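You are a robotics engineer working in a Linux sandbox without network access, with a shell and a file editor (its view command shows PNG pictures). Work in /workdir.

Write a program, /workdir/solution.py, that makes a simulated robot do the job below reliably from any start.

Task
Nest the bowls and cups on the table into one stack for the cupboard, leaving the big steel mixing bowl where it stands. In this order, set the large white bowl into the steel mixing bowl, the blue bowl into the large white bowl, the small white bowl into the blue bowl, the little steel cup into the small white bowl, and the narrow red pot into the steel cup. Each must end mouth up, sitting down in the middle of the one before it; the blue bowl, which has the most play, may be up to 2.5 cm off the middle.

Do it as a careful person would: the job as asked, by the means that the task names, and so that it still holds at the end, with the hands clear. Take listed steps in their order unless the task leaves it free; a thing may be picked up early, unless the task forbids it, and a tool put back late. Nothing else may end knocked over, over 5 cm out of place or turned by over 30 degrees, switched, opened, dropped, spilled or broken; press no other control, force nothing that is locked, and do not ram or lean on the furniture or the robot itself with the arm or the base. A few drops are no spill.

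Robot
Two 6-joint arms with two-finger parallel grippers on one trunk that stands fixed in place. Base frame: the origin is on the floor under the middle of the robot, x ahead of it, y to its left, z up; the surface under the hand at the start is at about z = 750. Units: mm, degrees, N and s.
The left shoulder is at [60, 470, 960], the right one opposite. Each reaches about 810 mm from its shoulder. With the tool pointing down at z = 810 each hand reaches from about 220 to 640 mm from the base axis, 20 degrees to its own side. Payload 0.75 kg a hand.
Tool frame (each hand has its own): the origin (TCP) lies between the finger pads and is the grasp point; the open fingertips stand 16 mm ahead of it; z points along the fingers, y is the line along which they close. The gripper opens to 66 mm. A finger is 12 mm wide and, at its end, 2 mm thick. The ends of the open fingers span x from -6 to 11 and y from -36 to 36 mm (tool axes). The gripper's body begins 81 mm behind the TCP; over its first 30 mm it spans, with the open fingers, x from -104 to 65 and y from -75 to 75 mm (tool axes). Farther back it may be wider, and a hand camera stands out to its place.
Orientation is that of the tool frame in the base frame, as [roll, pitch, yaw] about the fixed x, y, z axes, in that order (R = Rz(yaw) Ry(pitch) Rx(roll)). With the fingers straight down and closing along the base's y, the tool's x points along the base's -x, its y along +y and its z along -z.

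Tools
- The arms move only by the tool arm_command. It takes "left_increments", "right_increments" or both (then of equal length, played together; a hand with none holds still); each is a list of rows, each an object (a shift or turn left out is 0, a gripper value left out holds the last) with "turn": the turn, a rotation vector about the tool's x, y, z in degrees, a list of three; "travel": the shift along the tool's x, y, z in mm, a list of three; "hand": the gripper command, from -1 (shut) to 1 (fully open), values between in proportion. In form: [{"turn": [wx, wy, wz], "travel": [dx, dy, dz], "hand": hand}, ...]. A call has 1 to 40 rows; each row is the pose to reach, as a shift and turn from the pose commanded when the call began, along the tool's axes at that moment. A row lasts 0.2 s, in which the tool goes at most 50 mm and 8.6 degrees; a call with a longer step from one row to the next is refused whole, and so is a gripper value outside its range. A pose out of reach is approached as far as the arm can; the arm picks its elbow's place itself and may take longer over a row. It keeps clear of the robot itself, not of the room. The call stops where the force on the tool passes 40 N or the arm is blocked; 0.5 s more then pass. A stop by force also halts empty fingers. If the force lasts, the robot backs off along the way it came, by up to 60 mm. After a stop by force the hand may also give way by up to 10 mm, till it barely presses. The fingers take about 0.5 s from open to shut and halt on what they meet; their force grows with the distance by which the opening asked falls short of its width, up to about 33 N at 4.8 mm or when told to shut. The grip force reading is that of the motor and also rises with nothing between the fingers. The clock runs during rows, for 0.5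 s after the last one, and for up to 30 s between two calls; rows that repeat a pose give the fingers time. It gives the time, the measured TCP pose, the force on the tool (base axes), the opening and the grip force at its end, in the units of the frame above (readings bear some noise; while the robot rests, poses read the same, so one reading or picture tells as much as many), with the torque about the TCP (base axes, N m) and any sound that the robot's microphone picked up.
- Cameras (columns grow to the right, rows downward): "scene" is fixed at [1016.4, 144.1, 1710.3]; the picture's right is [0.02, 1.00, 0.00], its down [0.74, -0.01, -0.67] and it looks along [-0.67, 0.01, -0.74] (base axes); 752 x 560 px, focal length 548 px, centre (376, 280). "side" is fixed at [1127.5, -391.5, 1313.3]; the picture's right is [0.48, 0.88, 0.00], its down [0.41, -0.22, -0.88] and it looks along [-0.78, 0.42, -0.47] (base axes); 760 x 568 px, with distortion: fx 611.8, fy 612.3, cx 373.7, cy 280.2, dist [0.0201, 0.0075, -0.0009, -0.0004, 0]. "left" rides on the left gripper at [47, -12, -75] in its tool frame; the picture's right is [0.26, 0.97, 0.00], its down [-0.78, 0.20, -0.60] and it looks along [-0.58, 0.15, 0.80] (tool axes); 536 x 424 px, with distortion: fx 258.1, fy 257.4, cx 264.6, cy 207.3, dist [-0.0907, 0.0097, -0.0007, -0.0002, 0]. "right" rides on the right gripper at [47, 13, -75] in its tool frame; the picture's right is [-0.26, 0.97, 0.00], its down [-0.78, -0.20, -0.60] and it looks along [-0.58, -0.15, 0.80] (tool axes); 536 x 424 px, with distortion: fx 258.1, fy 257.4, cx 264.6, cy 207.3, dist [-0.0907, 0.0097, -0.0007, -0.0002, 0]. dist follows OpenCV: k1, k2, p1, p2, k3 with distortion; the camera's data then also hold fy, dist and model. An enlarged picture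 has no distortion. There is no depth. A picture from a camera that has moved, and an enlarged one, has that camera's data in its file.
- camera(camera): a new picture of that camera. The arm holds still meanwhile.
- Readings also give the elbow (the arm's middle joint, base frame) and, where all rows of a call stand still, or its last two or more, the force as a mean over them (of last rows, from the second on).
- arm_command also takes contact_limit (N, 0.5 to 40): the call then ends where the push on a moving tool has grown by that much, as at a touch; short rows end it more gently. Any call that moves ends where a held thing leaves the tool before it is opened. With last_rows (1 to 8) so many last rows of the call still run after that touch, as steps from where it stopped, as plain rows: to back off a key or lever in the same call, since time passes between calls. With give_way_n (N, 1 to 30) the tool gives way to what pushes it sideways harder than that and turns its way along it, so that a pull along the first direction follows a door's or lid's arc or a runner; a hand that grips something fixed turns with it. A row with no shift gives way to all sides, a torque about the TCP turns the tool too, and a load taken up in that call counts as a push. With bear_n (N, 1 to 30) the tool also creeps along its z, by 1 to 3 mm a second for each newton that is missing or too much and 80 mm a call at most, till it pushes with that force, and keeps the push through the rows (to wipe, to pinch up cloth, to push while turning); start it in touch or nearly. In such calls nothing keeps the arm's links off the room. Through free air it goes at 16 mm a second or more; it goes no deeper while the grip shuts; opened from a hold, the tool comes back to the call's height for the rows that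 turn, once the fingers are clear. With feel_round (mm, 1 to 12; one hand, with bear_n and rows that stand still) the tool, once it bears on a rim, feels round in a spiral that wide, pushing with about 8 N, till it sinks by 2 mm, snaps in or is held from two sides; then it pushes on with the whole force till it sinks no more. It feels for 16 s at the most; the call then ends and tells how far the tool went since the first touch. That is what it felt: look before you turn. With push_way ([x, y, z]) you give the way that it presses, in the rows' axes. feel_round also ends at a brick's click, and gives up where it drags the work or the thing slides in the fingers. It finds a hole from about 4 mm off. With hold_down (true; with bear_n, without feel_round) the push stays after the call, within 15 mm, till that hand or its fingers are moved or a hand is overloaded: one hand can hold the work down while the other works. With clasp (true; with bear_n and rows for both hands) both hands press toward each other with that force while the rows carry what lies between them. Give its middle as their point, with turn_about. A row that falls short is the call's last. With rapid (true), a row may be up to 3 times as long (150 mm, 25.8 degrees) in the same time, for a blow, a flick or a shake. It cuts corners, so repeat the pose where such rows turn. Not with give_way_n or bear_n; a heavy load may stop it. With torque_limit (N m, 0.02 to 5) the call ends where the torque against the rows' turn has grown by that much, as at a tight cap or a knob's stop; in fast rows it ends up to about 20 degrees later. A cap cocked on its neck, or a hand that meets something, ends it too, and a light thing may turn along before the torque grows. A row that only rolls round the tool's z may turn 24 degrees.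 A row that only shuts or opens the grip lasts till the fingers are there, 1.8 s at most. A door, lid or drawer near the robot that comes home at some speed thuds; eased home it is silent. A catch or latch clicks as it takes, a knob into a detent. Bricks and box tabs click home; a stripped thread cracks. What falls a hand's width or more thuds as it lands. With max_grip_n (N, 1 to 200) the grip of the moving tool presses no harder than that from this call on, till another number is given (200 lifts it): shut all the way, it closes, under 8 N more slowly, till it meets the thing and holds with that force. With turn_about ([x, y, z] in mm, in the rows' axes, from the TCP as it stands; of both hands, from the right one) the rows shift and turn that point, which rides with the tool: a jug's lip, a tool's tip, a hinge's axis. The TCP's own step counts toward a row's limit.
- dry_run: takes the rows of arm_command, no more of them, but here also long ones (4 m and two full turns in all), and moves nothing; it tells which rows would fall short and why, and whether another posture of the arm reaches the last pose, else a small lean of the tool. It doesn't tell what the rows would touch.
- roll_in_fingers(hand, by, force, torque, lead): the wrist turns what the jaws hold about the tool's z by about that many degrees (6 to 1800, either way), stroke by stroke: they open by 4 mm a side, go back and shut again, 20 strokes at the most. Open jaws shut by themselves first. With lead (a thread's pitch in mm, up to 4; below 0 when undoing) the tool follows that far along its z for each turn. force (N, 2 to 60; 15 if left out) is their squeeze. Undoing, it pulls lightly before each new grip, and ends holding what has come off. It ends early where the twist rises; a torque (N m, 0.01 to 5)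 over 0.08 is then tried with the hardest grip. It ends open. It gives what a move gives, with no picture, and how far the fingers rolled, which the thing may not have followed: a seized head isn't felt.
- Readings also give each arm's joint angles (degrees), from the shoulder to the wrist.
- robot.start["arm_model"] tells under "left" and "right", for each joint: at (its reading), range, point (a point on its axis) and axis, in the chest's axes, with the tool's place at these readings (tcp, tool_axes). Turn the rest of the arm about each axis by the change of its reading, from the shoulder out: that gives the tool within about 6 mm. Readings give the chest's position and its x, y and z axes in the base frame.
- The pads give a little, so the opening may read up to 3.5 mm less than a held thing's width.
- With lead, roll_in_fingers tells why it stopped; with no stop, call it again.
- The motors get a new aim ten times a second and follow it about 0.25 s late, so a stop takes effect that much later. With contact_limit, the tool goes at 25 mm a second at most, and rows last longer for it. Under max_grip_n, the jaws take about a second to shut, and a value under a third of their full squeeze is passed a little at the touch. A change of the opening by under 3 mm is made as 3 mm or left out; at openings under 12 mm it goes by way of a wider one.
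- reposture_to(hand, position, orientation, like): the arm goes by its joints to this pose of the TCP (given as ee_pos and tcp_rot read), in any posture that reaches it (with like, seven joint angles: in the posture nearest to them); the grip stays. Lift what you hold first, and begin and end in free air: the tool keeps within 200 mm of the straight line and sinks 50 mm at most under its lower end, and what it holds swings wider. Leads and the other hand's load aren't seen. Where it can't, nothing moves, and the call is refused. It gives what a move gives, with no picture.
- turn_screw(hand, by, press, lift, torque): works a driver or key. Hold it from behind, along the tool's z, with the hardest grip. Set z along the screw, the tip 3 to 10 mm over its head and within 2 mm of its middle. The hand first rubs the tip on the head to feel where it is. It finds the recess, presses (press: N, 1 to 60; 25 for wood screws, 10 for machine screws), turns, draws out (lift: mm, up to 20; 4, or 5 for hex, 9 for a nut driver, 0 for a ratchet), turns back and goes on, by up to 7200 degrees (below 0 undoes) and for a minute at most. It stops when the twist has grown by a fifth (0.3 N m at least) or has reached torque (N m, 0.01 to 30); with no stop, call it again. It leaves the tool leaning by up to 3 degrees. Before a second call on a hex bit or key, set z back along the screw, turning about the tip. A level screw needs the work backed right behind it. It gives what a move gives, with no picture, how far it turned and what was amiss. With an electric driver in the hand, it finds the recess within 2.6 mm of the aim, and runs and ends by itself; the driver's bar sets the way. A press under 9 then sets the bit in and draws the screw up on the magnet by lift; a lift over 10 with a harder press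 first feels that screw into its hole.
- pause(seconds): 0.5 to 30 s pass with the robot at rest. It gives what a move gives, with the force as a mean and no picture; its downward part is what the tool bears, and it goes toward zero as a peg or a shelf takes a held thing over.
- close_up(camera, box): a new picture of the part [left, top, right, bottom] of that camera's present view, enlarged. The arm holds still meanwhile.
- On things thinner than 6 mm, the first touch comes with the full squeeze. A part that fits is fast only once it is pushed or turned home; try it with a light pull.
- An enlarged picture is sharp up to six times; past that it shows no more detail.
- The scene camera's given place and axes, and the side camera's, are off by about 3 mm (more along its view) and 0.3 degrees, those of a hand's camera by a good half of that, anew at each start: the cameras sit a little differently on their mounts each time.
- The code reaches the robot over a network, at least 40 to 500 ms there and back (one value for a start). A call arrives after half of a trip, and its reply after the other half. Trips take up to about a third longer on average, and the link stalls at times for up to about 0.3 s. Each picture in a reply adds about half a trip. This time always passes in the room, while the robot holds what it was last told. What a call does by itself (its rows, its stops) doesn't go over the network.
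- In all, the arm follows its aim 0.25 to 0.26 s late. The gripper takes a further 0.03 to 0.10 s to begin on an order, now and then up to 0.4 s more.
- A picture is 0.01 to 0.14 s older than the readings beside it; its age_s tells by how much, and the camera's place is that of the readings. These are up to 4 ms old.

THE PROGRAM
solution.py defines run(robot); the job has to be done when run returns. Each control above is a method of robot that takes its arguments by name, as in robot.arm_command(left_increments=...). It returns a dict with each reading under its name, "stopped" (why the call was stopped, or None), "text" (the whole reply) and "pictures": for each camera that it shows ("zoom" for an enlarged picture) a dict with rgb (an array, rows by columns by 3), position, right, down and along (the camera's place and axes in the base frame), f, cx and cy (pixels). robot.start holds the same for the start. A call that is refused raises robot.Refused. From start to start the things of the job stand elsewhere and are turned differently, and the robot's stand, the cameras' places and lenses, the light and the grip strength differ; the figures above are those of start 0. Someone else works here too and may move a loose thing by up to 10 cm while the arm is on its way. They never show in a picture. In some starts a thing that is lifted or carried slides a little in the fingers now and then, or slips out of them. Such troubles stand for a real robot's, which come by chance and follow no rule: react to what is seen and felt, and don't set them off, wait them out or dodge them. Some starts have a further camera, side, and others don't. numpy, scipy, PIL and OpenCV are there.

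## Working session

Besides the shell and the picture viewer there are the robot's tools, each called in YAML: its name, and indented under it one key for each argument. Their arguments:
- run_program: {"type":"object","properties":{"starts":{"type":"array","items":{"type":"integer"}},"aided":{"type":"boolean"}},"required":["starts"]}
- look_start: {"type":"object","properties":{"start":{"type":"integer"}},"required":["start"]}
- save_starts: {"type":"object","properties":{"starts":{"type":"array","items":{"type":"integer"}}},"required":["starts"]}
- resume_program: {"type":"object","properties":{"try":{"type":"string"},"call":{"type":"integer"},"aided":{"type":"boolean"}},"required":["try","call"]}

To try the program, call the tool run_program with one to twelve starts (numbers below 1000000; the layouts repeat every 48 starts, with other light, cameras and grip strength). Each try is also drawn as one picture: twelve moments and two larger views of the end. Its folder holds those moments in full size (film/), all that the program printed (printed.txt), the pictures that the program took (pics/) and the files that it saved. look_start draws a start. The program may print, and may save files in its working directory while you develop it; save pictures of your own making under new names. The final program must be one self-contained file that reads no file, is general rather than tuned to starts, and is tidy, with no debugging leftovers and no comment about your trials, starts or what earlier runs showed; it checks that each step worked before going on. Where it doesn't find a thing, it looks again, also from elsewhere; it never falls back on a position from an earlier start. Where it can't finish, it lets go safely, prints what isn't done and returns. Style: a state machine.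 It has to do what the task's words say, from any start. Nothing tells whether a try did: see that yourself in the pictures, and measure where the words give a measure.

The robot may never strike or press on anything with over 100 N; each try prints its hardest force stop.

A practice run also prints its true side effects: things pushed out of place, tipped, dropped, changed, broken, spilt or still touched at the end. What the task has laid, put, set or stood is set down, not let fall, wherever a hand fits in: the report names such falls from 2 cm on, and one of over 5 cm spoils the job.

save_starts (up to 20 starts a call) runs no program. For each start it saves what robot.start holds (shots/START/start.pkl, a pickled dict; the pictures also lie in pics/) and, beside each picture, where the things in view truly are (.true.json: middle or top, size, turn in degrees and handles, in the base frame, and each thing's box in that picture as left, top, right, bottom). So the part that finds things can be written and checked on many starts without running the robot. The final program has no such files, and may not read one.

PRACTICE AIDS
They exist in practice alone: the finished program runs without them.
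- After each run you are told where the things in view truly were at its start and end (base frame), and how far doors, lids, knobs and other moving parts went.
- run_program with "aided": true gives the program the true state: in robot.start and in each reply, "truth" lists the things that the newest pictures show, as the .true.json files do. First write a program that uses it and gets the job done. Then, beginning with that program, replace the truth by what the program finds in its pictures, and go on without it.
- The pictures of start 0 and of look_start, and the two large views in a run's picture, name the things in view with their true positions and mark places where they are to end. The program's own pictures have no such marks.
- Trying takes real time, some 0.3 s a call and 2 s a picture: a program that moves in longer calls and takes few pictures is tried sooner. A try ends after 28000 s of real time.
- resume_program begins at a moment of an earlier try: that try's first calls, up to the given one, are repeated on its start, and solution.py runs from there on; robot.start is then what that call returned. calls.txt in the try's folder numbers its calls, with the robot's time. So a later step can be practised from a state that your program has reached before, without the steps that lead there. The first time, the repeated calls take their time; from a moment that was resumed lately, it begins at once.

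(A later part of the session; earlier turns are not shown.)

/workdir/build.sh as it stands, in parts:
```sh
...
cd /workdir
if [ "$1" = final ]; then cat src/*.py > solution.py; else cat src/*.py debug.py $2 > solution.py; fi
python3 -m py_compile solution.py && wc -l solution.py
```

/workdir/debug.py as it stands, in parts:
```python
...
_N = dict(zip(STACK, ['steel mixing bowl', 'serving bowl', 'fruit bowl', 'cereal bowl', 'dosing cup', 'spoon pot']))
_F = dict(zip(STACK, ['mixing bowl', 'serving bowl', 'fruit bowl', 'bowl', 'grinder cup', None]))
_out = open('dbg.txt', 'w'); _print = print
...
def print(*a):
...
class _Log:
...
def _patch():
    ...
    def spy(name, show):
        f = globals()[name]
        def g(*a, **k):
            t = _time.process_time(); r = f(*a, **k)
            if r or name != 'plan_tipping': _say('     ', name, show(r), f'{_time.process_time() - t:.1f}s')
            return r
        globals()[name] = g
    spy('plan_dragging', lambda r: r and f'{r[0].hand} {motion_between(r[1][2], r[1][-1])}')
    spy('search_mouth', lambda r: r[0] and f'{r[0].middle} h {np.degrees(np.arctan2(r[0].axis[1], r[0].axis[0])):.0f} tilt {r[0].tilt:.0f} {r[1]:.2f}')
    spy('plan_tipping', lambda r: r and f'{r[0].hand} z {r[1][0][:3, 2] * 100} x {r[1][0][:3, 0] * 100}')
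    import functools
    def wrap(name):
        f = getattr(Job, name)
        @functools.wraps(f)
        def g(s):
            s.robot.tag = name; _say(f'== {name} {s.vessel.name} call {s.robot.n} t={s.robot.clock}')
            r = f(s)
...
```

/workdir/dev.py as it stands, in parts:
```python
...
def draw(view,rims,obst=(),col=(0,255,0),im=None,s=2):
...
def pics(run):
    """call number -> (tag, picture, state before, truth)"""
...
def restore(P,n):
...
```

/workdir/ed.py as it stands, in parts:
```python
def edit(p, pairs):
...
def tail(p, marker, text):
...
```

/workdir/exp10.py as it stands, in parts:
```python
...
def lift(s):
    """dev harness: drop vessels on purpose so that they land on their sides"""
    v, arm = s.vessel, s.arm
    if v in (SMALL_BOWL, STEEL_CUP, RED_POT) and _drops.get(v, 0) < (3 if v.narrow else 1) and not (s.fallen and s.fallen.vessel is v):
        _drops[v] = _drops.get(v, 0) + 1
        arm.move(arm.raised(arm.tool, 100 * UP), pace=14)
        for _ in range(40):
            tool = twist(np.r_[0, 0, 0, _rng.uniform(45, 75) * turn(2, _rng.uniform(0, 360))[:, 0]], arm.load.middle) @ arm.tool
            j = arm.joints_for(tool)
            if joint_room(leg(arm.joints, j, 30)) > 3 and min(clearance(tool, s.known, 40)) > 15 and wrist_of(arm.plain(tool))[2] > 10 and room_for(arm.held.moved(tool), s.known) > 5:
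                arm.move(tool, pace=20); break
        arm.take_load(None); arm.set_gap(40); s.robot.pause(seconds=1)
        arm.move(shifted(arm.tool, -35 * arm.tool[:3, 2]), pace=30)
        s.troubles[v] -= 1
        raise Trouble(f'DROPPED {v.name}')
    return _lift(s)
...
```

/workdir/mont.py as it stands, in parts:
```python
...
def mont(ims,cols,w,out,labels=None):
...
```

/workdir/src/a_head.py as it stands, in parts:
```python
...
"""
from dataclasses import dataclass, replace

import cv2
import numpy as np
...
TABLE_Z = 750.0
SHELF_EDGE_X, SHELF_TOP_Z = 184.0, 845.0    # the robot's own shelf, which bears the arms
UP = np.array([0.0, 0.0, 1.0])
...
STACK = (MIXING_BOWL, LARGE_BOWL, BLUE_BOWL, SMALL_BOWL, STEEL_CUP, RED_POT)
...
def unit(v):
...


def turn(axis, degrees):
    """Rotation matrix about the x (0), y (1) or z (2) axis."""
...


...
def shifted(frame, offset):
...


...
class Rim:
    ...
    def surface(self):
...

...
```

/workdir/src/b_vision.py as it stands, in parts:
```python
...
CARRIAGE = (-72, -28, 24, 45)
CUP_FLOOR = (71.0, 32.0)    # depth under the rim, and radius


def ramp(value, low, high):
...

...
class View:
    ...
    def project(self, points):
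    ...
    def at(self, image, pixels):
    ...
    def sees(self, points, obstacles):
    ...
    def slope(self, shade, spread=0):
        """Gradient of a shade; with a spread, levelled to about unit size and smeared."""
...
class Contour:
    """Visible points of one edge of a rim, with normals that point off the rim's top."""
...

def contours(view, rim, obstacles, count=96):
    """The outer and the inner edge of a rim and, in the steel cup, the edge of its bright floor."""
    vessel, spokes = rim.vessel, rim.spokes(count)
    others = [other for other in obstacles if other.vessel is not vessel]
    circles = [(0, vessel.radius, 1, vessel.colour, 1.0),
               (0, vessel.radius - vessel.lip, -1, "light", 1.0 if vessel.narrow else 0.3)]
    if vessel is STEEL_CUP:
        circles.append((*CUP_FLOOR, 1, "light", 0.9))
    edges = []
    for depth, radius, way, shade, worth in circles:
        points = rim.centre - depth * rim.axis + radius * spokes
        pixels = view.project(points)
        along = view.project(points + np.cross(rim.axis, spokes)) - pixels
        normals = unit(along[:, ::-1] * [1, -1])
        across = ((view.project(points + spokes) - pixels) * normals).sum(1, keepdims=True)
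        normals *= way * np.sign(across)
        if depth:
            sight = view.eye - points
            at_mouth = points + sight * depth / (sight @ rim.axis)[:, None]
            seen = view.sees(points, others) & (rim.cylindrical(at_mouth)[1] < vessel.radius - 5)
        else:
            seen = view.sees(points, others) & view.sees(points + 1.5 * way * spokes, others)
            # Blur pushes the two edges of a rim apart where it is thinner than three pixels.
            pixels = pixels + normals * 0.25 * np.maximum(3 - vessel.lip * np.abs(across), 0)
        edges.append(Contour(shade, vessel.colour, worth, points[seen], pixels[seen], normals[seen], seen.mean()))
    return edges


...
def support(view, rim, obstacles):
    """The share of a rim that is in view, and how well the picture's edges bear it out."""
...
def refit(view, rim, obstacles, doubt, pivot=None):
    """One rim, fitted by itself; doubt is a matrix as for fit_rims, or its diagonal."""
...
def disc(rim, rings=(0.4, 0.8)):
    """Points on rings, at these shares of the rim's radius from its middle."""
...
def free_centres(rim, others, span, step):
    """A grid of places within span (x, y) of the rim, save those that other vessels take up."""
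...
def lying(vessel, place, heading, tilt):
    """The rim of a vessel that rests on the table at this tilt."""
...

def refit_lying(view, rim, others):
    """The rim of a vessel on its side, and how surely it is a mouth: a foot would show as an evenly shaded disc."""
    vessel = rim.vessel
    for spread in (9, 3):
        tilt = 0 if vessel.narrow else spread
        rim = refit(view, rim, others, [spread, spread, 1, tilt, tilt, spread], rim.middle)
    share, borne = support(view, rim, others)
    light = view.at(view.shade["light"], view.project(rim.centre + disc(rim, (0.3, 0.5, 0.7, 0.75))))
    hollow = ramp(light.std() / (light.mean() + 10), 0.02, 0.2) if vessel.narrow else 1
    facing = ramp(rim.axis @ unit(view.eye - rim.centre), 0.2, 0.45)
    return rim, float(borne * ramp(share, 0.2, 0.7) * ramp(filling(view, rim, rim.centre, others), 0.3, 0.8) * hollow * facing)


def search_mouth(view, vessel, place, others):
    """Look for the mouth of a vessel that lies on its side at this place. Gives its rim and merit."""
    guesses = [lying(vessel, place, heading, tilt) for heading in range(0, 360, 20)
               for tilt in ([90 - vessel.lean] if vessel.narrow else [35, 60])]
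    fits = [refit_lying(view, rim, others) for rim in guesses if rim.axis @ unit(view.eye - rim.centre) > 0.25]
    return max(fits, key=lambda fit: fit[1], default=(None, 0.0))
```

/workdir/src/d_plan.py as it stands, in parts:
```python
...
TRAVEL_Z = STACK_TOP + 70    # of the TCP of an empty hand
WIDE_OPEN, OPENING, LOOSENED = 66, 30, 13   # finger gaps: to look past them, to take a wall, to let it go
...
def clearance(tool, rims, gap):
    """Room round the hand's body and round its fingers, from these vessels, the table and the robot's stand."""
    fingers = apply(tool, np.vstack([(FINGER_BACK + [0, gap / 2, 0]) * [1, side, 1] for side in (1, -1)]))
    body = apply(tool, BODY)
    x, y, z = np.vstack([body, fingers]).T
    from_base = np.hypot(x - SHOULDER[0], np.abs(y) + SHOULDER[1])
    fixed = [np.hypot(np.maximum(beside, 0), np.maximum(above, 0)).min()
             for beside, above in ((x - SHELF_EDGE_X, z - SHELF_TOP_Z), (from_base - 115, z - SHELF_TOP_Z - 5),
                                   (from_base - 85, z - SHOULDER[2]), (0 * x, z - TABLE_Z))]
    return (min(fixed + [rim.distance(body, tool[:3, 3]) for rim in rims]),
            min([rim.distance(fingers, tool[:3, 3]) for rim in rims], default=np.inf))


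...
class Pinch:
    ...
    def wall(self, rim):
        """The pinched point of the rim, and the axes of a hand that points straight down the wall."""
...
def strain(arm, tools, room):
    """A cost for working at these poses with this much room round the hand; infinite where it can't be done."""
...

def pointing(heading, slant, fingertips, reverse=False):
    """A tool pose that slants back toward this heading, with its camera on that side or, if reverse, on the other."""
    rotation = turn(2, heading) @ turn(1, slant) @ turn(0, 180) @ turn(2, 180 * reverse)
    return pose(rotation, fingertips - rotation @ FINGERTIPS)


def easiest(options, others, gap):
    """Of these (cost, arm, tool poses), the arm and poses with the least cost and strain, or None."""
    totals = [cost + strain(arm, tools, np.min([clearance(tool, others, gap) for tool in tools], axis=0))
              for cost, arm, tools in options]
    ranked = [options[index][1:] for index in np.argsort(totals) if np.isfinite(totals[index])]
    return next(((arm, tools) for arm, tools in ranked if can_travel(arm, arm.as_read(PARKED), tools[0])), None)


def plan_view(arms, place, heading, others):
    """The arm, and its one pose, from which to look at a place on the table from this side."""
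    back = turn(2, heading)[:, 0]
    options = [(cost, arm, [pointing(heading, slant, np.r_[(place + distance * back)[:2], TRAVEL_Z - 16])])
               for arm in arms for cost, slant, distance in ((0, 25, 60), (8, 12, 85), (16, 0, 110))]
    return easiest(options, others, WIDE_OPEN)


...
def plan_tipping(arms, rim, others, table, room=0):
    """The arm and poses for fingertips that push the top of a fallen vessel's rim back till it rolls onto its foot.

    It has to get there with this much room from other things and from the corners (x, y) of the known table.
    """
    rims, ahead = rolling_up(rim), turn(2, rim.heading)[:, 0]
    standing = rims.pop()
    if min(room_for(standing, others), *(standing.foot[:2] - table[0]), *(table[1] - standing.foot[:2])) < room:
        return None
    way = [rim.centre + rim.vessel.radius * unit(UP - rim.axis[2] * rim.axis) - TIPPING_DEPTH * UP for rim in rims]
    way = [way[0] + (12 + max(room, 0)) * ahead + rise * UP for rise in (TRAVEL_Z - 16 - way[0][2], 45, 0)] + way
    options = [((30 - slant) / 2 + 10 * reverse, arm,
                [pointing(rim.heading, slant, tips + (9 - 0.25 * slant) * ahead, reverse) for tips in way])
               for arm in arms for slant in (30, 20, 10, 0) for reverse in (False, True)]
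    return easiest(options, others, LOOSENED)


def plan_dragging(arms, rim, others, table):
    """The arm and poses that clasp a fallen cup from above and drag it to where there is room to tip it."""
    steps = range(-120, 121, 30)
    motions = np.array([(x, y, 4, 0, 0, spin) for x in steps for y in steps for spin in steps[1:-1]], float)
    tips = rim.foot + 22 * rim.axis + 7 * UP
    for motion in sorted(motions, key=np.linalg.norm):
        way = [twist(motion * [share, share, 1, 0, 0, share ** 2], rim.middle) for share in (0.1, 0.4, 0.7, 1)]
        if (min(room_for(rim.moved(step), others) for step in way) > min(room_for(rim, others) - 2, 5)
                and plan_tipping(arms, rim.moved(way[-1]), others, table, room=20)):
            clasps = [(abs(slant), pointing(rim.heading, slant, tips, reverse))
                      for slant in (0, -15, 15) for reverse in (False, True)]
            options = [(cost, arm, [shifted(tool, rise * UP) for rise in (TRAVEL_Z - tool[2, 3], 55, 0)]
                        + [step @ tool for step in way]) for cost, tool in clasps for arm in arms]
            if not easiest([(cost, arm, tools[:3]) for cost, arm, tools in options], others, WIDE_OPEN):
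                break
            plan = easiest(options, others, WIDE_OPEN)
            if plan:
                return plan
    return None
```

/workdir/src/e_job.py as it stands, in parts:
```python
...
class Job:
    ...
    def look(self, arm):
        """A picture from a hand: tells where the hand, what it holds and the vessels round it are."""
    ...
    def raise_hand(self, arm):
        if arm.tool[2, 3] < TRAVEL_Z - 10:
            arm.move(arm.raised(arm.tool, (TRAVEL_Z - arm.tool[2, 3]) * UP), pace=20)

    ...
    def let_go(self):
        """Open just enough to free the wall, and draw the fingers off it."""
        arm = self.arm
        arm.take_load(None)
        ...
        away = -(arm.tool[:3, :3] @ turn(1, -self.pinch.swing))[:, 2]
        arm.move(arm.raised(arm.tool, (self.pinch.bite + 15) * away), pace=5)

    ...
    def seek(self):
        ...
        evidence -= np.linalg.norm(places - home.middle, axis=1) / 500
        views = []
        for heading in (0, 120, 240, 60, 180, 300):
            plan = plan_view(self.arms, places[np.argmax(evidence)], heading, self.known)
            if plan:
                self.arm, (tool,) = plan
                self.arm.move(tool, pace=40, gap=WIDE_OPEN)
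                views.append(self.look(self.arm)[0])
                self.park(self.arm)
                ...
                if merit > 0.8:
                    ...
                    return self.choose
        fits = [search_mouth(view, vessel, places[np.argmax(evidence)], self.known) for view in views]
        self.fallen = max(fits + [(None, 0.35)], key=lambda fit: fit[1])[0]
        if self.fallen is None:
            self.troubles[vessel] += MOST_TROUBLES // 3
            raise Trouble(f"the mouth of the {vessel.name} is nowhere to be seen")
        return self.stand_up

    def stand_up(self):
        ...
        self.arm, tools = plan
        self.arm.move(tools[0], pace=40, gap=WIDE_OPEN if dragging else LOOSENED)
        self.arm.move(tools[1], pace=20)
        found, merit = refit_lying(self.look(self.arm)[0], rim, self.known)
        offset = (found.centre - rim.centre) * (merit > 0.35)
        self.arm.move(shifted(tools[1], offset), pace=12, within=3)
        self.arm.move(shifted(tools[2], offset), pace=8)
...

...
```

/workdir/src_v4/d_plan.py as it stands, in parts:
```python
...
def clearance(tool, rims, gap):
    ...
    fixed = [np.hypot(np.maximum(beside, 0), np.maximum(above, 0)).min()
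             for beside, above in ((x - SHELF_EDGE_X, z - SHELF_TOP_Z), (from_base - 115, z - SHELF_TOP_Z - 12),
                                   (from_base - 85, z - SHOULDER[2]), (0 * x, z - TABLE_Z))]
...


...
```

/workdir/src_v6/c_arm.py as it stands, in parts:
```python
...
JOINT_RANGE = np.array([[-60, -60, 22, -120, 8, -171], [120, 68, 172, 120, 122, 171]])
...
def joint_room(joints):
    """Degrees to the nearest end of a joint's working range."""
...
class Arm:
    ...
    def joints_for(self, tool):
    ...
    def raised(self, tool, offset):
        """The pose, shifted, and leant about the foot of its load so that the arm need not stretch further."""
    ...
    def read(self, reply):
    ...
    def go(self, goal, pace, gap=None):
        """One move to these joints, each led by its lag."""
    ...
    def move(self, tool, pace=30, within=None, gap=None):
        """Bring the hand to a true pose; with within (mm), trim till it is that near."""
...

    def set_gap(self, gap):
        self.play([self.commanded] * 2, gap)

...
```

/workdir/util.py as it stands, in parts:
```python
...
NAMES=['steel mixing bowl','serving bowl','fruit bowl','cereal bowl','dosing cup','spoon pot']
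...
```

View /tmp/m.jpg

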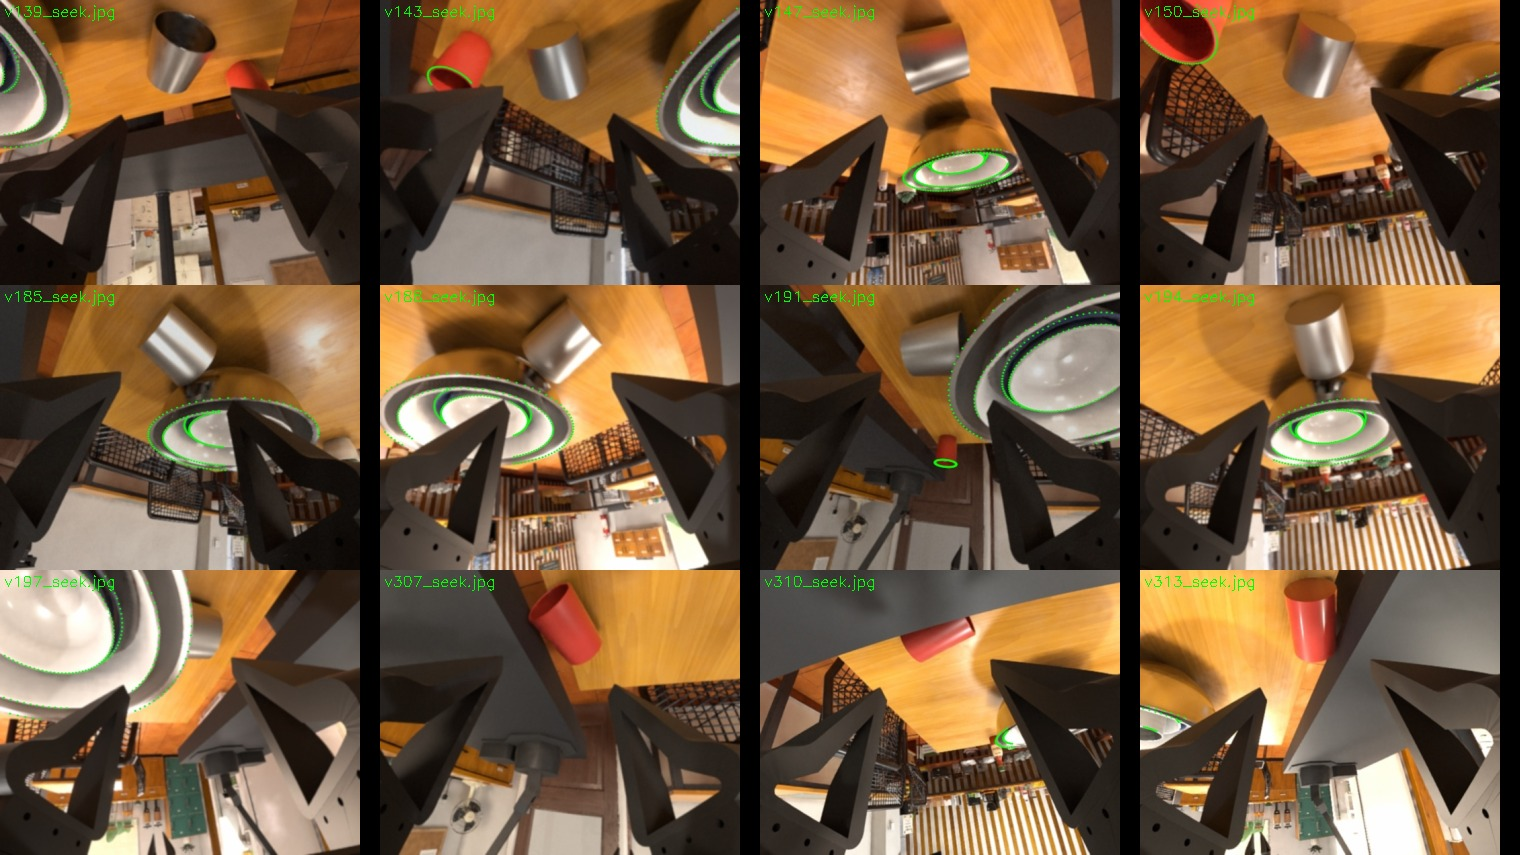

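```bash
cd /workdir && python3 - <<'EOF'
from ed import *
edit('src/b_vision.py',[('''def contours(view, rim, obstacles, count=96):
    """The outer and the inner edge of a rim and, in the steel cup, the edge of its bright floor."""
    vessel, spokes = rim.vessel, rim.spokes(count)
    others = [other for other in obstacles if other.vessel is not vessel]
''','''def silhouette(view, rim, others):
    """The outline of a vessel against the table; steel is bluer than the wood."""
    hull = rim.surface[cv2.convexHull(view.project(rim.surface).astype(np.float32), returnPoints=False).ravel()]
    points = np.vstack([np.linspace(start, end, int(np.linalg.norm(end - start) / 5) + 1, endpoint=False)
                        for start, end in zip(hull, np.roll(hull, -1, axis=0))])
    pixels, seen, colour = view.project(points), view.sees(points, others), rim.vessel.colour
    normals = unit((np.roll(pixels, -1, axis=0) - np.roll(pixels, 1, axis=0))[:, ::-1] * [1, -1])
    return Contour("blue" if colour == "steel" else colour, colour, 1.0, points[seen], pixels[seen], normals[seen], seen.mean())


def contours(view, rim, obstacles, count=96):
    """The outer and the inner edge of a rim and, in the steel cup, the edge of its bright floor.

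    A cup that lies on its side may hide its rim; it has its silhouette instead.
    """
    vessel, spokes = rim.vessel, rim.spokes(count)
    others = [other for other in obstacles if other.vessel is not vessel]
    if vessel.narrow and rim.tilt > 70:
        return [silhouette(view, rim, others)]
''')])
tail('src/b_vision.py','def refit_lying','''def refit_lying(view, rim, others):
    """The rim of a vessel on its side, fitted, and its merit."""
    for spread in (9, 3):
        tilt = 0 if rim.vessel.narrow else spread
        rim = refit(view, rim, others, [spread, spread, 1, tilt, tilt, spread], rim.middle)
    share, borne = support(view, rim, others)
    return rim, float(borne * ramp(share, 0.2, 0.9))


def hollowness(view, rim, others):
    """Over 0 where the picture looks into this rim's mouth, under 0 where it shows the even shade of a foot there."""
    points = rim.centre + disc(rim, (0.3, 0.5, 0.6, 0.7))
    light = view.at(view.shade["light"], view.project(points))
    plain = ramp(rim.axis @ unit(view.eye - rim.centre), 0.25, 0.5) * view.sees(points, others).all()
    return plain * (ramp(light.std() / (light.mean() + 5), 0, 0.2) - 0.5)


def search_lying(views, vessel, place, others):
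    """The rim of a vessel that lies on its side at this place, as most of the views agree on it, or None."""
    guesses = ([lying(vessel, place, heading, 90 - vessel.lean) for heading in range(0, 360, 40)] if vessel.narrow else
               [lying(vessel, place, heading, tilt) for heading in range(0, 360, 30) for tilt in (25, 55)])
    fits = [max((refit_lying(view, guess, others) for guess in guesses), key=lambda fit: fit[1]) for view in views]

    def witnesses(rim):
        return [(view, other, merit) for view, (other, merit) in zip(views, fits)
                if merit > 0.5 and abs(other.axis @ rim.axis) > 0.96 and np.linalg.norm(other.middle - rim.middle) < 20]

    agreed = max((witnesses(rim) for rim, _ in fits), key=lambda found: sum(fit[2] ** 2 for fit in found), default=[])
    if len(agreed) < 2:
        return None
    rim = max(agreed, key=lambda fit: fit[2])[1]
    headings = [rim.heading, rim.heading + 180] if vessel.narrow else [rim.heading]
    heading = max(headings, key=lambda heading: sum(hollowness(view, lying(vessel, other.middle, heading, rim.tilt), others)
                                                    for view, other, _ in agreed))
    return lying(vessel, np.mean([other.middle for _, other, _ in agreed], axis=0), heading, rim.tilt)
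''')
EOF
cat > t_lying.py <<'EOF'
from dev import *
import time
ims=[]
for run in sys.argv[1:]:
    P=pics(run); ns=[n for n in P if isinstance(n,int) and P[n][0]=='seek']
    groups=[]
    for n in ns:
        if P[n][4]=='scene': groups.append([])
        elif groups: groups[-1].append(n)
    last=None
    for g in groups:
        if not g: continue
        T={t['name']:t for n in g for t in P[n][3]}; k=P[g[0]][2]['level']; t=T.get(NAMES[k])
        if not t or t['tilt']<10 or t['centre']==last: continue
        last=t['centre']; views=[]
        for n in g:
            job,arm=restore(P,n); views.append(job.look(arm)[0])
        v=STACK[k]; place=np.array(t['centre'])+[8,-8,0]; oth=job.known; t0=time.time()
        r=search_lying(views,v,place,oth); f=T.get([0,0,'fruit bowl top','bowl','grinder cup',0][k]); d=f and np.array(t['centre'])-f['top']
        print(run[-11:],v.name,t['centre'],t['tilt'],f and round(np.degrees(np.arctan2(d[1],d[0]))),'->',r and ((r.middle-t['centre']).round(),round(r.heading),round(r.tilt)),f'{time.time()-t0:.1f}s')
        if r is None: r=lying(v,place,np.degrees(np.arctan2(d[1],d[0])) if f else 0,t['tilt'])
        o='    '
        for view in views:
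            q,m=refit_lying(view,r,oth); o+=f'{m:.2f} h{q.heading:.0f} ({hollowness(view,q,oth):+.2f} {hollowness(view,lying(v,q.middle,q.heading+180,q.tilt),oth):+.2f}) | '.replace('+0.00','.').replace('-0.00','.')
            ims.append(draw(view,[q],oth,s=1))
        print(o)
mont(ims[:12],4,380,'/tmp/m.jpg')
EOF
python3 t_lying.py runs/031_start{38,44,43}
```

```text
031_start38 steel cup [351.0, -205.0, 786.0] 86 -32 -> None 1.9s
    0.47 h-32 (+0.29 .) | 0.39 h-34 (. +0.50) | 0.57 h-32 (. .) | 0.37 h-31 (. +0.40) | 0.44 h-30 (+0.28 .) | 
031_start44 steel cup [330.0, 22.0, 786.0] 87 -2 -> None 2.6s
    0.39 h-2 (. +0.04) | 0.30 h1 (. .) | 0.41 h-2 (. .) | 0.17 h-8 (. +0.50) | 0.16 h3 (. .) | 
031_start43 steel cup [269.0, 226.0, 786.0] 87 34 -> (array([ 1., -6.,  1.]), 33, 87) 1.8s
    0.52 h37 (+0.09 .) | 0.64 h33 (. .) | 0.57 h33 (+0.30 .) | 0.40 h33 (. +0.39) | 
031_start43 steel cup [303.0, 225.0, 786.0] 87 62 -> (array([ 2., -6.,  1.]), 62, 87) 1.7s
    0.64 h64 (. .) | 0.67 h62 (. .) | 0.60 h62 (+0.27 .) | 0.45 h68 (. .) | 
031_start43 red pot [221.0, -146.0, 780.0] 90 None -> (array([ 3., -7.,  1.]), 109, 88) 3.2s
    0.89 h109 (. .) | 0.69 h110 (. .) | 0.39 h110 (. .) | 0.98 h109 (+0.09 .) | 0.41 h110 (. .) | 0.75 h109 (. -0.18) | 
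```

View /tmp/m.jpg

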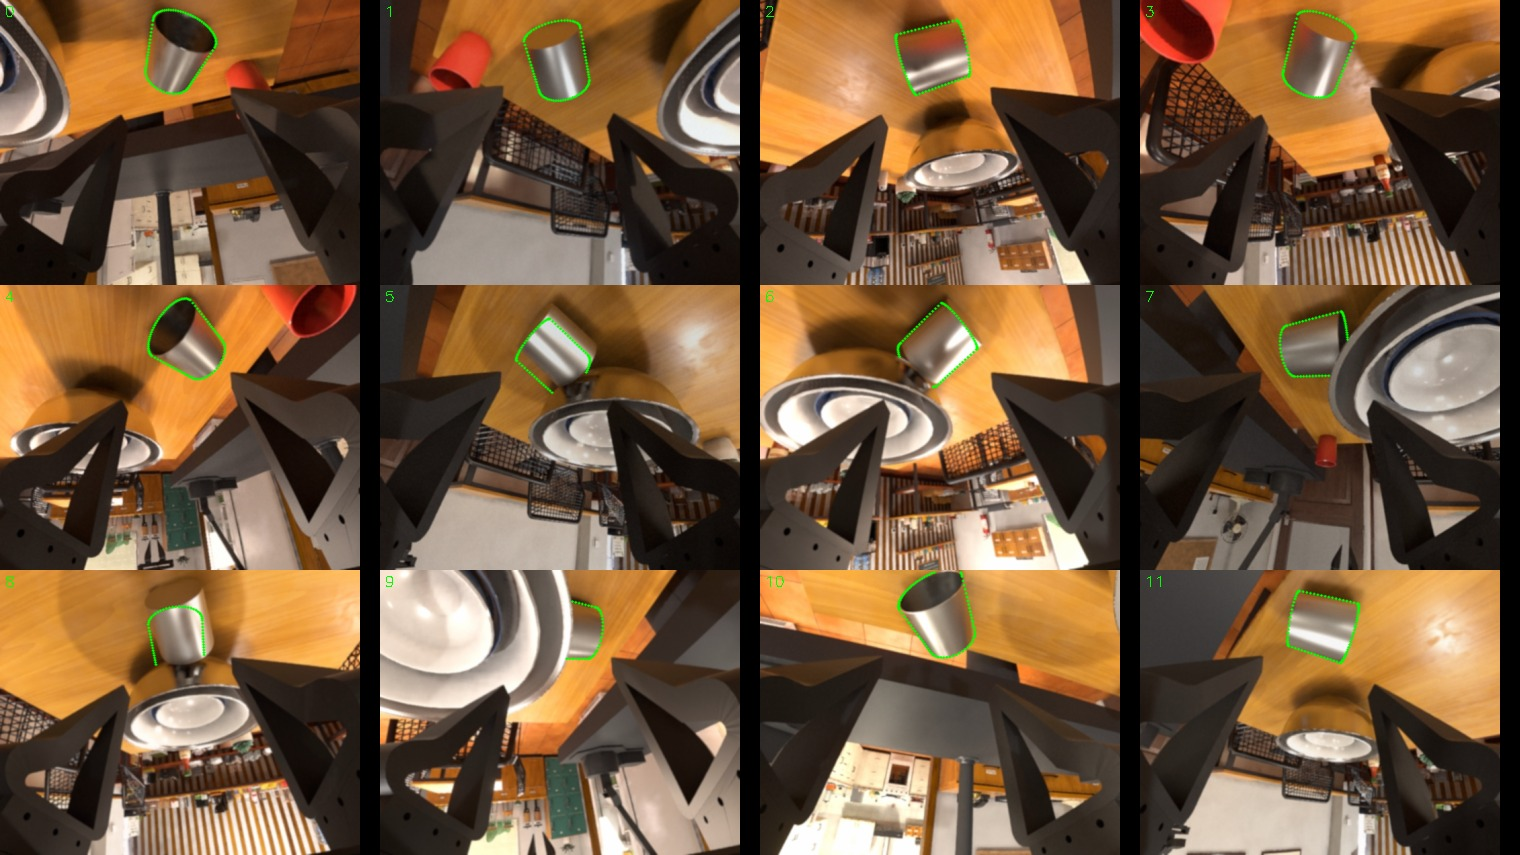

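```bash
cd /workdir && python3 - <<'EOF'
from ed import *
s=open('src/b_vision.py').read()
a=s.index('def silhouette'); b=s.index('def contours(')
s=s[:a]+s[b:]
open('src/b_vision.py','w').write(s)
edit('src/b_vision.py',[('''the edge of its bright floor.

    A cup that lies on its side may hide its rim; it has its silhouette instead.
    """''','''the edge of its bright floor."""'''),('''    if vessel.narrow and rim.tilt > 70:
        return [silhouette(view, rim, others)]
''','')])
tail('src/b_vision.py','def refit_lying','''def lying_contours(view, rim, others):
    """Shades, points and normals of the edges of a vessel on its side: its silhouette, and the ends of its bright wall."""
    vessel, spokes = rim.vessel, rim.spokes(36)
    hull = rim.surface[cv2.convexHull(view.project(rim.surface).astype(np.float32), returnPoints=False).ravel()]
    outline = np.vstack([np.linspace(start, end, int(np.linalg.norm(end - start) / 11) + 1, endpoint=False)
                         for start, end in zip(hull, np.roll(hull, -1, axis=0))])
    loops = [("blue" if vessel.colour == "steel" else vessel.colour, outline, outline - rim.middle, True)]
    if vessel.narrow:
        loops += [("steel", rim.foot + level * rim.axis + radius * spokes, (level - 1) * rim.axis,
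                   spokes @ unit(view.eye - rim.middle) > 0.3) for level, radius in vessel.outline]
    edges = []
    for shade, points, outward, facing in loops:
        pixels, seen = view.project(points), view.sees(points, others) & facing
        normals = unit((np.roll(pixels, -1, axis=0) - np.roll(pixels, 1, axis=0))[:, ::-1] * [1, -1])
        normals *= np.sign(((view.project(points + unit(outward)) - pixels) * normals).sum(1, keepdims=True))
        edges.append((shade, points[seen], normals[seen]))
    return edges


def search_lying(views, guesses, others, span):
    """The guessed rim, shifted by up to span, that lies best on the edges of all these views, and its merit."""
    shifts = free_centres(guesses[0], [], (span, span), span / 8) - guesses[0].centre
    fits = []
    for rim in guesses:
        falls = np.hstack([-(view.at(view.slope(shade, 3), view.project(points + shifts[:, None])) * normals).sum(2)
                           for view in views for shade, points, normals in lying_contours(view, rim, others)])
        merits = np.clip(falls, 0, 0.7).sum(1) / (falls.shape[1] + 20)
        fits.append((replace(rim, centre=rim.centre + shifts[np.argmax(merits)]), merits.max()))
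    return max(fits, key=lambda fit: fit[1])


def hollowness(view, rim, others):
    """Over 0 where the picture looks into this rim's mouth, under 0 where it shows the even shade of a foot there."""
    points = rim.centre + disc(rim, (0.3, 0.4, 0.5, 0.6, 0.7))
    low, high = np.percentile(view.at(view.shade["light"], view.project(points)), (15, 70))
    plain = ramp(rim.axis @ unit(view.eye - rim.centre), 0.25, 0.5) * view.sees(points, others).all()
    return plain * (ramp((high - low) / (high + 5), 0, 0.3) - 0.5)


def search_fallen(views, vessel, place, others):
    """The rim of a vessel that lies on its side about this place, or None."""
    tilts = [90 - vessel.lean] if vessel.narrow else [20, 35, 50, 65]
    guesses = [lying(vessel, place, heading, tilt) for heading in range(0, 360, 15) for tilt in tilts]
    rim = search_lying(views, guesses, others, 32)[0]
    guesses = [lying(vessel, rim.middle, rim.heading + spin, rim.tilt + lean)
               for spin in range(-9, 10, 3) for lean in ([0] if vessel.narrow else [-6, -3, 0, 3, 6])]
    rim, merit = search_lying(views, guesses, others, 10)
    ends = [rim, lying(vessel, rim.middle, rim.heading + 180, rim.tilt)] if vessel.narrow else [rim]
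    search_fallen.merit = merit
    return max(ends, key=lambda end: sum(hollowness(view, end, others) for view in views)) if merit > 0.1 else None
''')
edit('t_lying.py',[('search_lying(views','search_fallen(views'),("f'{time.time()-t0:.1f}s')","f'{time.time()-t0:.1f}s merit {search_fallen.merit:.2f}',(search_fallen(views,v,place+[0,110,0],oth),round(search_fallen.merit,2))[1])"),
("q,m=refit_lying(view,r,oth); o+=f'{m:.2f} h{q.heading:.0f} ","q,m=search_lying([view],[r],oth,10); d=(q.centre-r.centre)[:2].round(); q=r; o+=f'{m:.2f} {d} ")])
EOF
python3 t_lying.py runs/031_start{38,44,43}
```

```text
031_start38 steel cup [351.0, -205.0, 786.0] 86 -32 -> (array([ 5., -4.,  1.]), -33, 87) 1.0s merit 0.47 0.12
    0.47 [ 1. -1.] (-0.02 .) | 0.43 [-4.  0.] (. -0.38) | 0.34 [-1. -6.] (. .) | 0.37 [-4. -1.] (. -0.10) | 0.46 [1. 1.] (+0.33 .) | 
031_start44 steel cup [330.0, 22.0, 786.0] 87 -2 -> (array([-4.,  1.,  1.]), 0, 87) 0.8s merit 0.47 0.17
    0.35 [0. 2.] (. .) | 0.35 [0. 1.] (. .) | 0.42 [ 0. -4.] (. .) | 0.42 [-1.  1.] (. -0.16) | 0.34 [1. 5.] (. .) | 
031_start43 steel cup [269.0, 226.0, 786.0] 87 34 -> (array([ 5., -8.,  1.]), 36, 87) 0.7s merit 0.46 0.15
    0.38 [-1.  1.] (+0.05 .) | 0.45 [ 2. -2.] (. .) | 0.40 [0. 0.] (+0.33 .) | 0.34 [-10.   8.] (. -0.15) | 
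031_start43 steel cup [303.0, 225.0, 786.0] 87 62 -> (array([ 5., -5.,  1.]), 66, 87) 1.2s merit 0.48 0.1
    0.41 [-6.  3.] (. .) | 0.41 [ 2. -2.] (. .) | 0.47 [0. 0.] (+0.16 .) | 0.42 [ 9. -2.] (. .) | 
031_start43 red pot [221.0, -146.0, 780.0] 90 None -> (array([ 5., -8.,  1.]), 111, 88) 1.0s merit 0.42 0.17
    0.39 [-5. -2.] (. .) | 0.34 [-1.  4.] (. .) | 0.33 [-1.  1.] (. .) | 0.42 [0. 2.] (+0.09 .) | 0.30 [-1.  0.] (. .) | 0.40 [-2.  2.] (. -0.13) | 
```

```bash
cd /workdir && python3 - <<'EOF'
from ed import *
edit('src/b_vision.py',[("    search_fallen.merit = merit\n",""),("if merit > 0.1 else None","if merit > LYING_MERIT else None"),("0, 0.3) - 0.5)","0, 0.3) - 0.45)"),
("CUP_FLOOR = (71.0, 32.0)    # depth under the rim, and radius\n","CUP_FLOOR = (71.0, 32.0)    # depth under the rim, and radius\nLYING_MERIT = 0.26          # that it takes to believe in a vessel on its side\n")])
edit('src/a_head.py',[("184.0, 845.0","180.0, 840.0")])
edit('src/d_plan.py',[('''def pointing(heading, slant, fingertips, reverse=False):
    """A tool pose that slants back toward this heading, with its camera on that side or, if reverse, on the other."""
    rotation = turn(2, heading) @ turn(1, slant) @ turn(0, 180) @ turn(2, 180 * reverse)
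''','''def pointing(fingertips, heading, slant, lean=0, roll=0):
    """A tool pose that slants toward this heading and leans across it; unless it is rolled, its camera is on that side."""
    rotation = turn(2, heading) @ turn(0, lean) @ turn(1, slant) @ turn(0, 180) @ turn(2, roll)
'''),
("pointing(heading, slant, np.r_[(place + distance * back)[:2], TRAVEL_Z - 16])","pointing(np.r_[(place + distance * back)[:2], TRAVEL_Z - 16], heading, slant)"),
('''    options = [((30 - slant) / 2 + 10 * reverse, arm,
                [pointing(rim.heading, slant, tips + (9 - 0.25 * slant) * ahead, reverse) for tips in way])
               for arm in arms for slant in (30, 20, 10, 0) for reverse in (False, True)]
''','''    options = [((30 - slant + abs(lean)) / 2 + roll / 18, arm,
                [pointing(tips + (9 - 0.25 * slant) * ahead, rim.heading, slant, lean, roll) for tips in way])
               for arm, slant, lean, roll in product(arms, (30, 15, 0), (0, -22, 22), (0, 180))]
'''),
('''            clasps = [(abs(slant), pointing(rim.heading, slant, tips, reverse))
                      for slant in (0, -15, 15) for reverse in (False, True)]
            options = [(cost, arm, [shifted(tool, rise * UP) for rise in (TRAVEL_Z - tool[2, 3], 55, 0)]
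                        + [step @ tool for step in way]) for cost, tool in clasps for arm in arms]
            if not easiest([(cost, arm, tools[:3]) for cost, arm, tools in options], others, WIDE_OPEN):
                break
            plan = easiest(options, others, WIDE_OPEN)
''','''            plan = easiest([(cost, arm, tools + [step @ tools[-1] for step in way]) for cost, arm, tools in clasps],
                           others, WIDE_OPEN)
'''),
('''    tips = rim.foot + 22 * rim.axis + 7 * UP
    for motion in sorted(motions, key=np.linalg.norm):
''','''    clasps = []
    for arm, slant, lean, roll in product(arms, (0, -20, 20), (0, -20, 20), (0, 180)):
        tool = pointing(rim.foot + 22 * rim.axis, rim.heading, slant, lean, roll)
        tools = [shifted(tool, -back * tool[:3, 2]) for back in (150, 62, 7)]
        if easiest([(0, arm, tools)], others, WIDE_OPEN):
            clasps.append((abs(slant) + abs(lean), arm, tools))
    for motion in sorted(motions, key=np.linalg.norm) if clasps else []:
'''),
("[(x, y, 4, 0, 0, spin) for x in steps for y in steps for spin in steps[1:-1]]","[(x, y, 4, 0, 0, spin) for x, y, spin in product(steps, steps, steps[1:-1])]"),
("(from_base - 115, z - SHELF_TOP_Z - 5)","(from_base - 115, z - SHELF_TOP_Z - 12)"),
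('''    totals = [cost + strain(arm, tools, np.min([clearance(tool, others, gap) for tool in tools], axis=0))
              for cost, arm, tools in options]
''','''    options = [(cost, arm, tools) for cost, arm, tools in options if joint_room(arm.joints_for(tools[0])) > 0]
    totals = [cost + strain(arm, tools, np.min([clearance(tool, others, gap) for tool in tools], axis=0))
              for cost, arm, tools in options]
'''),
])
edit('src/a_head.py',[("from dataclasses import dataclass, replace\n","from dataclasses import dataclass, replace\nfrom itertools import product\n")])
edit('src/c_arm.py',[('''    def set_gap(self, gap):''','''    def withdraw(self, offset, pace):
        """Take the empty hand off by this offset, as nearly as its joints allow."""
        self.go(self.joints_for(self.raised(self.tool, offset)).clip(*JOINT_RANGE), pace)

    def set_gap(self, gap):''')])
edit('src/e_job.py',[
("arm.move(arm.raised(arm.tool, (TRAVEL_Z - arm.tool[2, 3]) * UP), pace=20)","arm.withdraw((TRAVEL_Z - arm.tool[2, 3]) * UP, pace=20)"),
("arm.move(arm.raised(arm.tool, (self.pinch.bite + 15) * away), pace=5)","arm.withdraw((self.pinch.bite + 15) * away, pace=5)"),
('''        fits = [search_mouth(view, vessel, places[np.argmax(evidence)], self.known) for view in views]
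        self.fallen = max(fits + [(None, 0.35)], key=lambda fit: fit[1])[0]
''','''        self.fallen = search_fallen(views, vessel, places[np.argmax(evidence)], self.known) if views else None
'''),
('f"the mouth of the {vessel.name} is nowhere to be seen"','f"the {vessel.name} is not to be found"'),
('''        self.arm.move(tools[0], pace=40, gap=WIDE_OPEN if dragging else LOOSENED)
        self.arm.move(tools[1], pace=20)
        found, merit = refit_lying(self.look(self.arm)[0], rim, self.known)
        offset = (found.centre - rim.centre) * (merit > 0.35)
''','''        views = []
        for tool, pace in zip(tools, (40, 20)):
            self.arm.move(tool, pace, gap=WIDE_OPEN if dragging else LOOSENED)
            views.append(self.look(self.arm)[0])
        found, merit = search_lying(views, [rim], self.known, 8)
        offset = (found.centre - rim.centre) * (merit > LYING_MERIT)
'''),
])
edit('debug.py',[("""    spy('search_mouth', lambda r: r[0] and f'{r[0].middle} h {np.degrees(np.arctan2(r[0].axis[1], r[0].axis[0])):.0f}""","""    spy('search_lying', lambda r: r[0] and f'{r[0].middle} h {r[0].heading:.0f}""")])
edit('exp10.py',[("30)) > 3 and","30)) > 3 and joint_room(j) > 18 and j[2] > 65 and")])
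edit('t_lying.py',[("f'{time.time()-t0:.1f}s merit {search_fallen.merit:.2f}',(search_fallen(views,v,place+[0,110,0],oth),round(search_fallen.merit,2))[1])","f'{time.time()-t0:.1f}s')")])
EOF
./build.sh dev exp10.py; python3 t_tip.py 0 90 23445545
```

```text
1760 solution.py
19 2 tight [ 568. -233.  799.] 42 stack [480.  50.] room 105 3.3s
38 5 NONE [ 283. -497.  781.] 91 stack [480.   0.] room 70 3.8s
[((2, 'pinch'), 7), ((2, 'tight'), 1), ((2, 'tip'), 6), ((3, 'pinch'), 6), ((3, 'tip'), 7), ((4, 'drag'), 15), ((4, 'tip'), 15), ((5, 'NONE'), 1), ((5, 'drag'), 17), ((5, 'tip'), 15)]
```

run_program:
  starts: [38,43,44,45]
  aided: true

```text
start 38: the program ran to its end; ended at 1717 s after 635 calls; force stops 0; side effects: grinder cup tipped; mixing bowl was pushed out of place; picture: runs/032_start38/film.png
truly, at the start (base frame, mm): serving bowl middle [520.0, 260.0, 808.0], turned -90.0 degrees; mixing bowl top [480.0, 0.0, 754.0], turned -90.0 degrees; fruit bowl middle [500.0, -250.0, 786.0], turned -90.0 degrees; serving bowl top [520.0, 260.0, 761.0], turned -90.0 degrees; cereal bowl middle [259.0, 240.0, 785.0], turned 96.0 degrees; fruit bowl top [500.0, -250.0, 761.0], turned -90.0 degrees; dosing cup middle [237.0, -70.0, 788.0], turned 80.0 degrees; bowl top [259.0, 240.0, 761.0], turned 96.0 degrees; spoon pot middle [255.0, -308.0, 793.0], turned 128.0 degrees; grinder cup top [237.0, -70.0, 754.0], turned 80.0 degrees; steel mixing bowl middle [480.0, 0.0, 812.0], turned -90.0 degrees
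truly, at the end (base frame, mm): serving bowl middle [572.0, 31.0, 812.0], turned -122.0 degrees; mixing bowl top [575.0, 33.0, 754.0], turned -102.0 degrees; fruit bowl middle [576.0, 29.0, 801.0], turned -92.0 degrees; serving bowl top [572.0, 31.0, 765.0], turned -122.0 degrees; cereal bowl middle [575.0, 29.0, 811.0], turned 175.0 degrees; fruit bowl top [576.0, 29.0, 776.0], turned -92.0 degrees; dosing cup middle [421.0, 23.0, 786.0], turned 125.0 degrees; bowl top [575.0, 29.0, 787.0], turned 175.0 degrees; spoon pot middle [255.0, -308.0, 793.0], turned 128.0 degrees; grinder cup top [394.0, 3.0, 784.0], turned 125.0 degrees
lift: DROPPED small white bowl
lift: DROPPED steel cup
stand_up: stopped in row 4 (right hand): the held thing left the tool; the commanded pose is now the measured 
stand_up: stopped in row 4 (right hand): the held thing left the tool; the commanded pose is now the measured 
stand_up: stopped in row 6 (right hand): the held thing left the tool; the commanded pose is now the measured 
stand_up: stopped in row 5 (right hand): the held thing left the tool; the commanded pose is now the measured 
stand_up: stopped in row 6 (right hand): the held thing left the tool; the commanded pose is now the measured 
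stand_up: stopped in row 4 (right hand): the held thing left the tool; the commanded pose is now the measured 
stand_up: stopped in row 2 (right hand): the held thing left the tool; the commanded pose is now the measured 
stand_up: stopped in row 2 (right hand): the held thing left the tool; the commanded pose is now the measured 
stand_up: stopped in row 2 (right hand): the held thing left the tool; the commanded pose is now the measured 
seek: out of the left arm's reach
stand_up: stopped in row 1 (right hand): the held thing left the tool; the commanded pose is now the measured 
stand_up: stopped in row 2 (right hand): the held thing left the tool; the commanded pose is now the measured 
stand_up: stopped in row 2 (right hand): the held thing left the tool; the commanded pose is now the measured 
Not done: not in the stack: steel cup, red pot

start 43: the program ran to its end; ended at 1509 s after 582 calls; force stops 7, the hardest at 40 N; side effects: none; picture: runs/032_start43/film.png
truly, at the start (base frame, mm): serving bowl middle [520.0, 310.0, 808.0], turned -90.0 degrees; mixing bowl top [480.0, 50.0, 754.0], turned -90.0 degrees; fruit bowl middle [500.0, -200.0, 786.0], turned -90.0 degrees; serving bowl top [520.0, 310.0, 761.0], turned -90.0 degrees; cereal bowl middle [254.0, 267.0, 785.0], turned -2.0 degrees; fruit bowl top [500.0, -200.0, 761.0], turned -90.0 degrees; dosing cup middle [284.0, 51.0, 788.0], turned -127.0 degrees; bowl top [254.0, 267.0, 761.0], turned -2.0 degrees; spoon pot middle [248.0, -208.0, 793.0], turned 34.0 degrees; grinder cup top [284.0, 51.0, 754.0], turned -127.0 degrees; steel mixing bowl middle [480.0, 50.0, 812.0], turned -90.0 degrees
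truly, at the end (base frame, mm): serving bowl middle [480.0, 46.0, 812.0], turned -102.0 degrees; fruit bowl middle [484.0, 38.0, 801.0], turned -99.0 degrees; cereal bowl middle [485.0, 37.0, 810.0], turned 10.0 degrees; dosing cup middle [485.0, 37.0, 832.0], turned -84.0 degrees; spoon pot middle [486.0, 38.0, 843.0], turned 141.0 degrees
lower: stopped in row 3 (right hand): the force on the tool passed its limit at 40 N (the readings are from af
lower: stopped in row 5 (right hand): the force on the tool passed its limit at 40 N (the readings are from af
lower: stopped in row 4 (right hand): the force on the tool passed its limit at 40 N (the readings are from af
release: stopped in row 5 (right hand): the force on the tool passed its limit at 40 N (the readings are from 
set_aside: stopped in row 11 (right hand): the force on the tool passed its limit at 40 N (the readings are fr
lift: DROPPED small white bowl
lift: DROPPED steel cup
stand_up: stopped in row 8 (left hand): the held thing left the tool; the commanded pose is now the measured o
lift: DROPPED red pot
lift: DROPPED red pot
seek: stopped in row 2 (left hand): the force on the tool passed its limit at 40 N (the readings are from afte
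recover: stopped in row 3 (left hand): the force on the tool passed its limit at 40 N (the readings are from a
Done: all five are nested in the steel mixing bowl

start 44: the program ran to its end; ended at 810 s after 282 calls; force stops 0; side effects: grinder cup tipped; picture: runs/032_start44/film.png
truly, at the start (base frame, mm): serving bowl middle [520.0, 260.0, 808.0], turned -90.0 degrees; mixing bowl top [480.0, 0.0, 754.0], turned -90.0 degrees; fruit bowl middle [500.0, -250.0, 786.0], turned -90.0 degrees; serving bowl top [520.0, 260.0, 761.0], turned -90.0 degrees; cereal bowl middle [262.0, 203.0, 785.0], turned -179.0 degrees; fruit bowl top [500.0, -250.0, 761.0], turned -90.0 degrees; dosing cup middle [241.0, 37.0, 788.0], turned -164.0 degrees; bowl top [262.0, 203.0, 761.0], turned -179.0 degrees; spoon pot middle [251.0, -334.0, 793.0], turned -19.0 degrees; grinder cup top [241.0, 37.0, 754.0], turned -164.0 degrees; steel mixing bowl middle [480.0, 0.0, 812.0], turned -90.0 degrees
truly, at the end (base frame, mm): serving bowl middle [482.0, -6.0, 812.0], turned -100.0 degrees; fruit bowl middle [483.0, -6.0, 801.0], turned -82.0 degrees; serving bowl top [482.0, -6.0, 765.0], turned -100.0 degrees; cereal bowl middle [482.0, -4.0, 811.0], turned -136.0 degrees; fruit bowl top [483.0, -6.0, 776.0], turned -82.0 degrees; dosing cup middle [294.0, 96.0, 786.0], turned 176.0 degrees; bowl top [482.0, -4.0, 787.0], turned -136.0 degrees; spoon pot middle [251.0, -334.0, 793.0], turned -19.0 degrees; grinder cup top [291.0, 130.0, 784.0], turned 176.0 degrees
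lift: DROPPED small white bowl
lift: DROPPED steel cup
stand_up: no hand can stand the steel cup up
stand_up: no hand can stand the steel cup up
stand_up: stopped in row 6 (right hand): the held thing left the tool; the commanded pose is now the measured 
Not done: not in the stack: steel cup, red pot

start 45: the program ran to its end; ended at 775 s after 287 calls; force stops 0; side effects: grinder cup tipped; picture: runs/032_start45/film.png
truly, at the start (base frame, mm): serving bowl middle [570.0, 260.0, 808.0], turned -90.0 degrees; mixing bowl top [530.0, 0.0, 754.0], turned -90.0 degrees; fruit bowl middle [550.0, -250.0, 786.0], turned -90.0 degrees; serving bowl top [570.0, 260.0, 761.0], turned -90.0 degrees; cereal bowl middle [301.0, 163.0, 785.0], turned -100.0 degrees; fruit bowl top [550.0, -250.0, 761.0], turned -90.0 degrees; dosing cup middle [307.0, -84.0, 788.0], turned 49.0 degrees; bowl top [301.0, 163.0, 761.0], turned -100.0 degrees; spoon pot middle [327.0, -259.0, 793.0], turned 26.0 degrees; grinder cup top [307.0, -84.0, 754.0], turned 49.0 degrees; steel mixing bowl middle [530.0, 0.0, 812.0], turned -90.0 degrees
truly, at the end (base frame, mm): serving bowl middle [534.0, 12.0, 812.0], turned -97.0 degrees; mixing bowl top [533.0, 16.0, 754.0], turned -85.0 degrees; fruit bowl middle [539.0, 10.0, 801.0], turned -63.0 degrees; serving bowl top [533.0, 12.0, 765.0], turned -97.0 degrees; cereal bowl middle [541.0, 10.0, 810.0], turned -93.0 degrees; fruit bowl top [539.0, 10.0, 776.0], turned -63.0 degrees; dosing cup middle [531.0, -125.0, 786.0], turned 85.0 degrees; bowl top [541.0, 10.0, 787.0], turned -93.0 degrees; spoon pot middle [327.0, -259.0, 793.0], turned 26.0 degrees; grinder cup top [497.0, -122.0, 784.0],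 turned 85.0 degrees
lift: DROPPED small white bowl
lift: DROPPED steel cup
lift: DROPPED steel cup
stand_up: stopped in row 2 (right hand): the held thing left the tool; the commanded pose is now the measured 
stand_up: no hand can stand the steel cup up
stand_up: no hand can stand the steel cup up
Not done: not in the stack: steel cup, red pot
```

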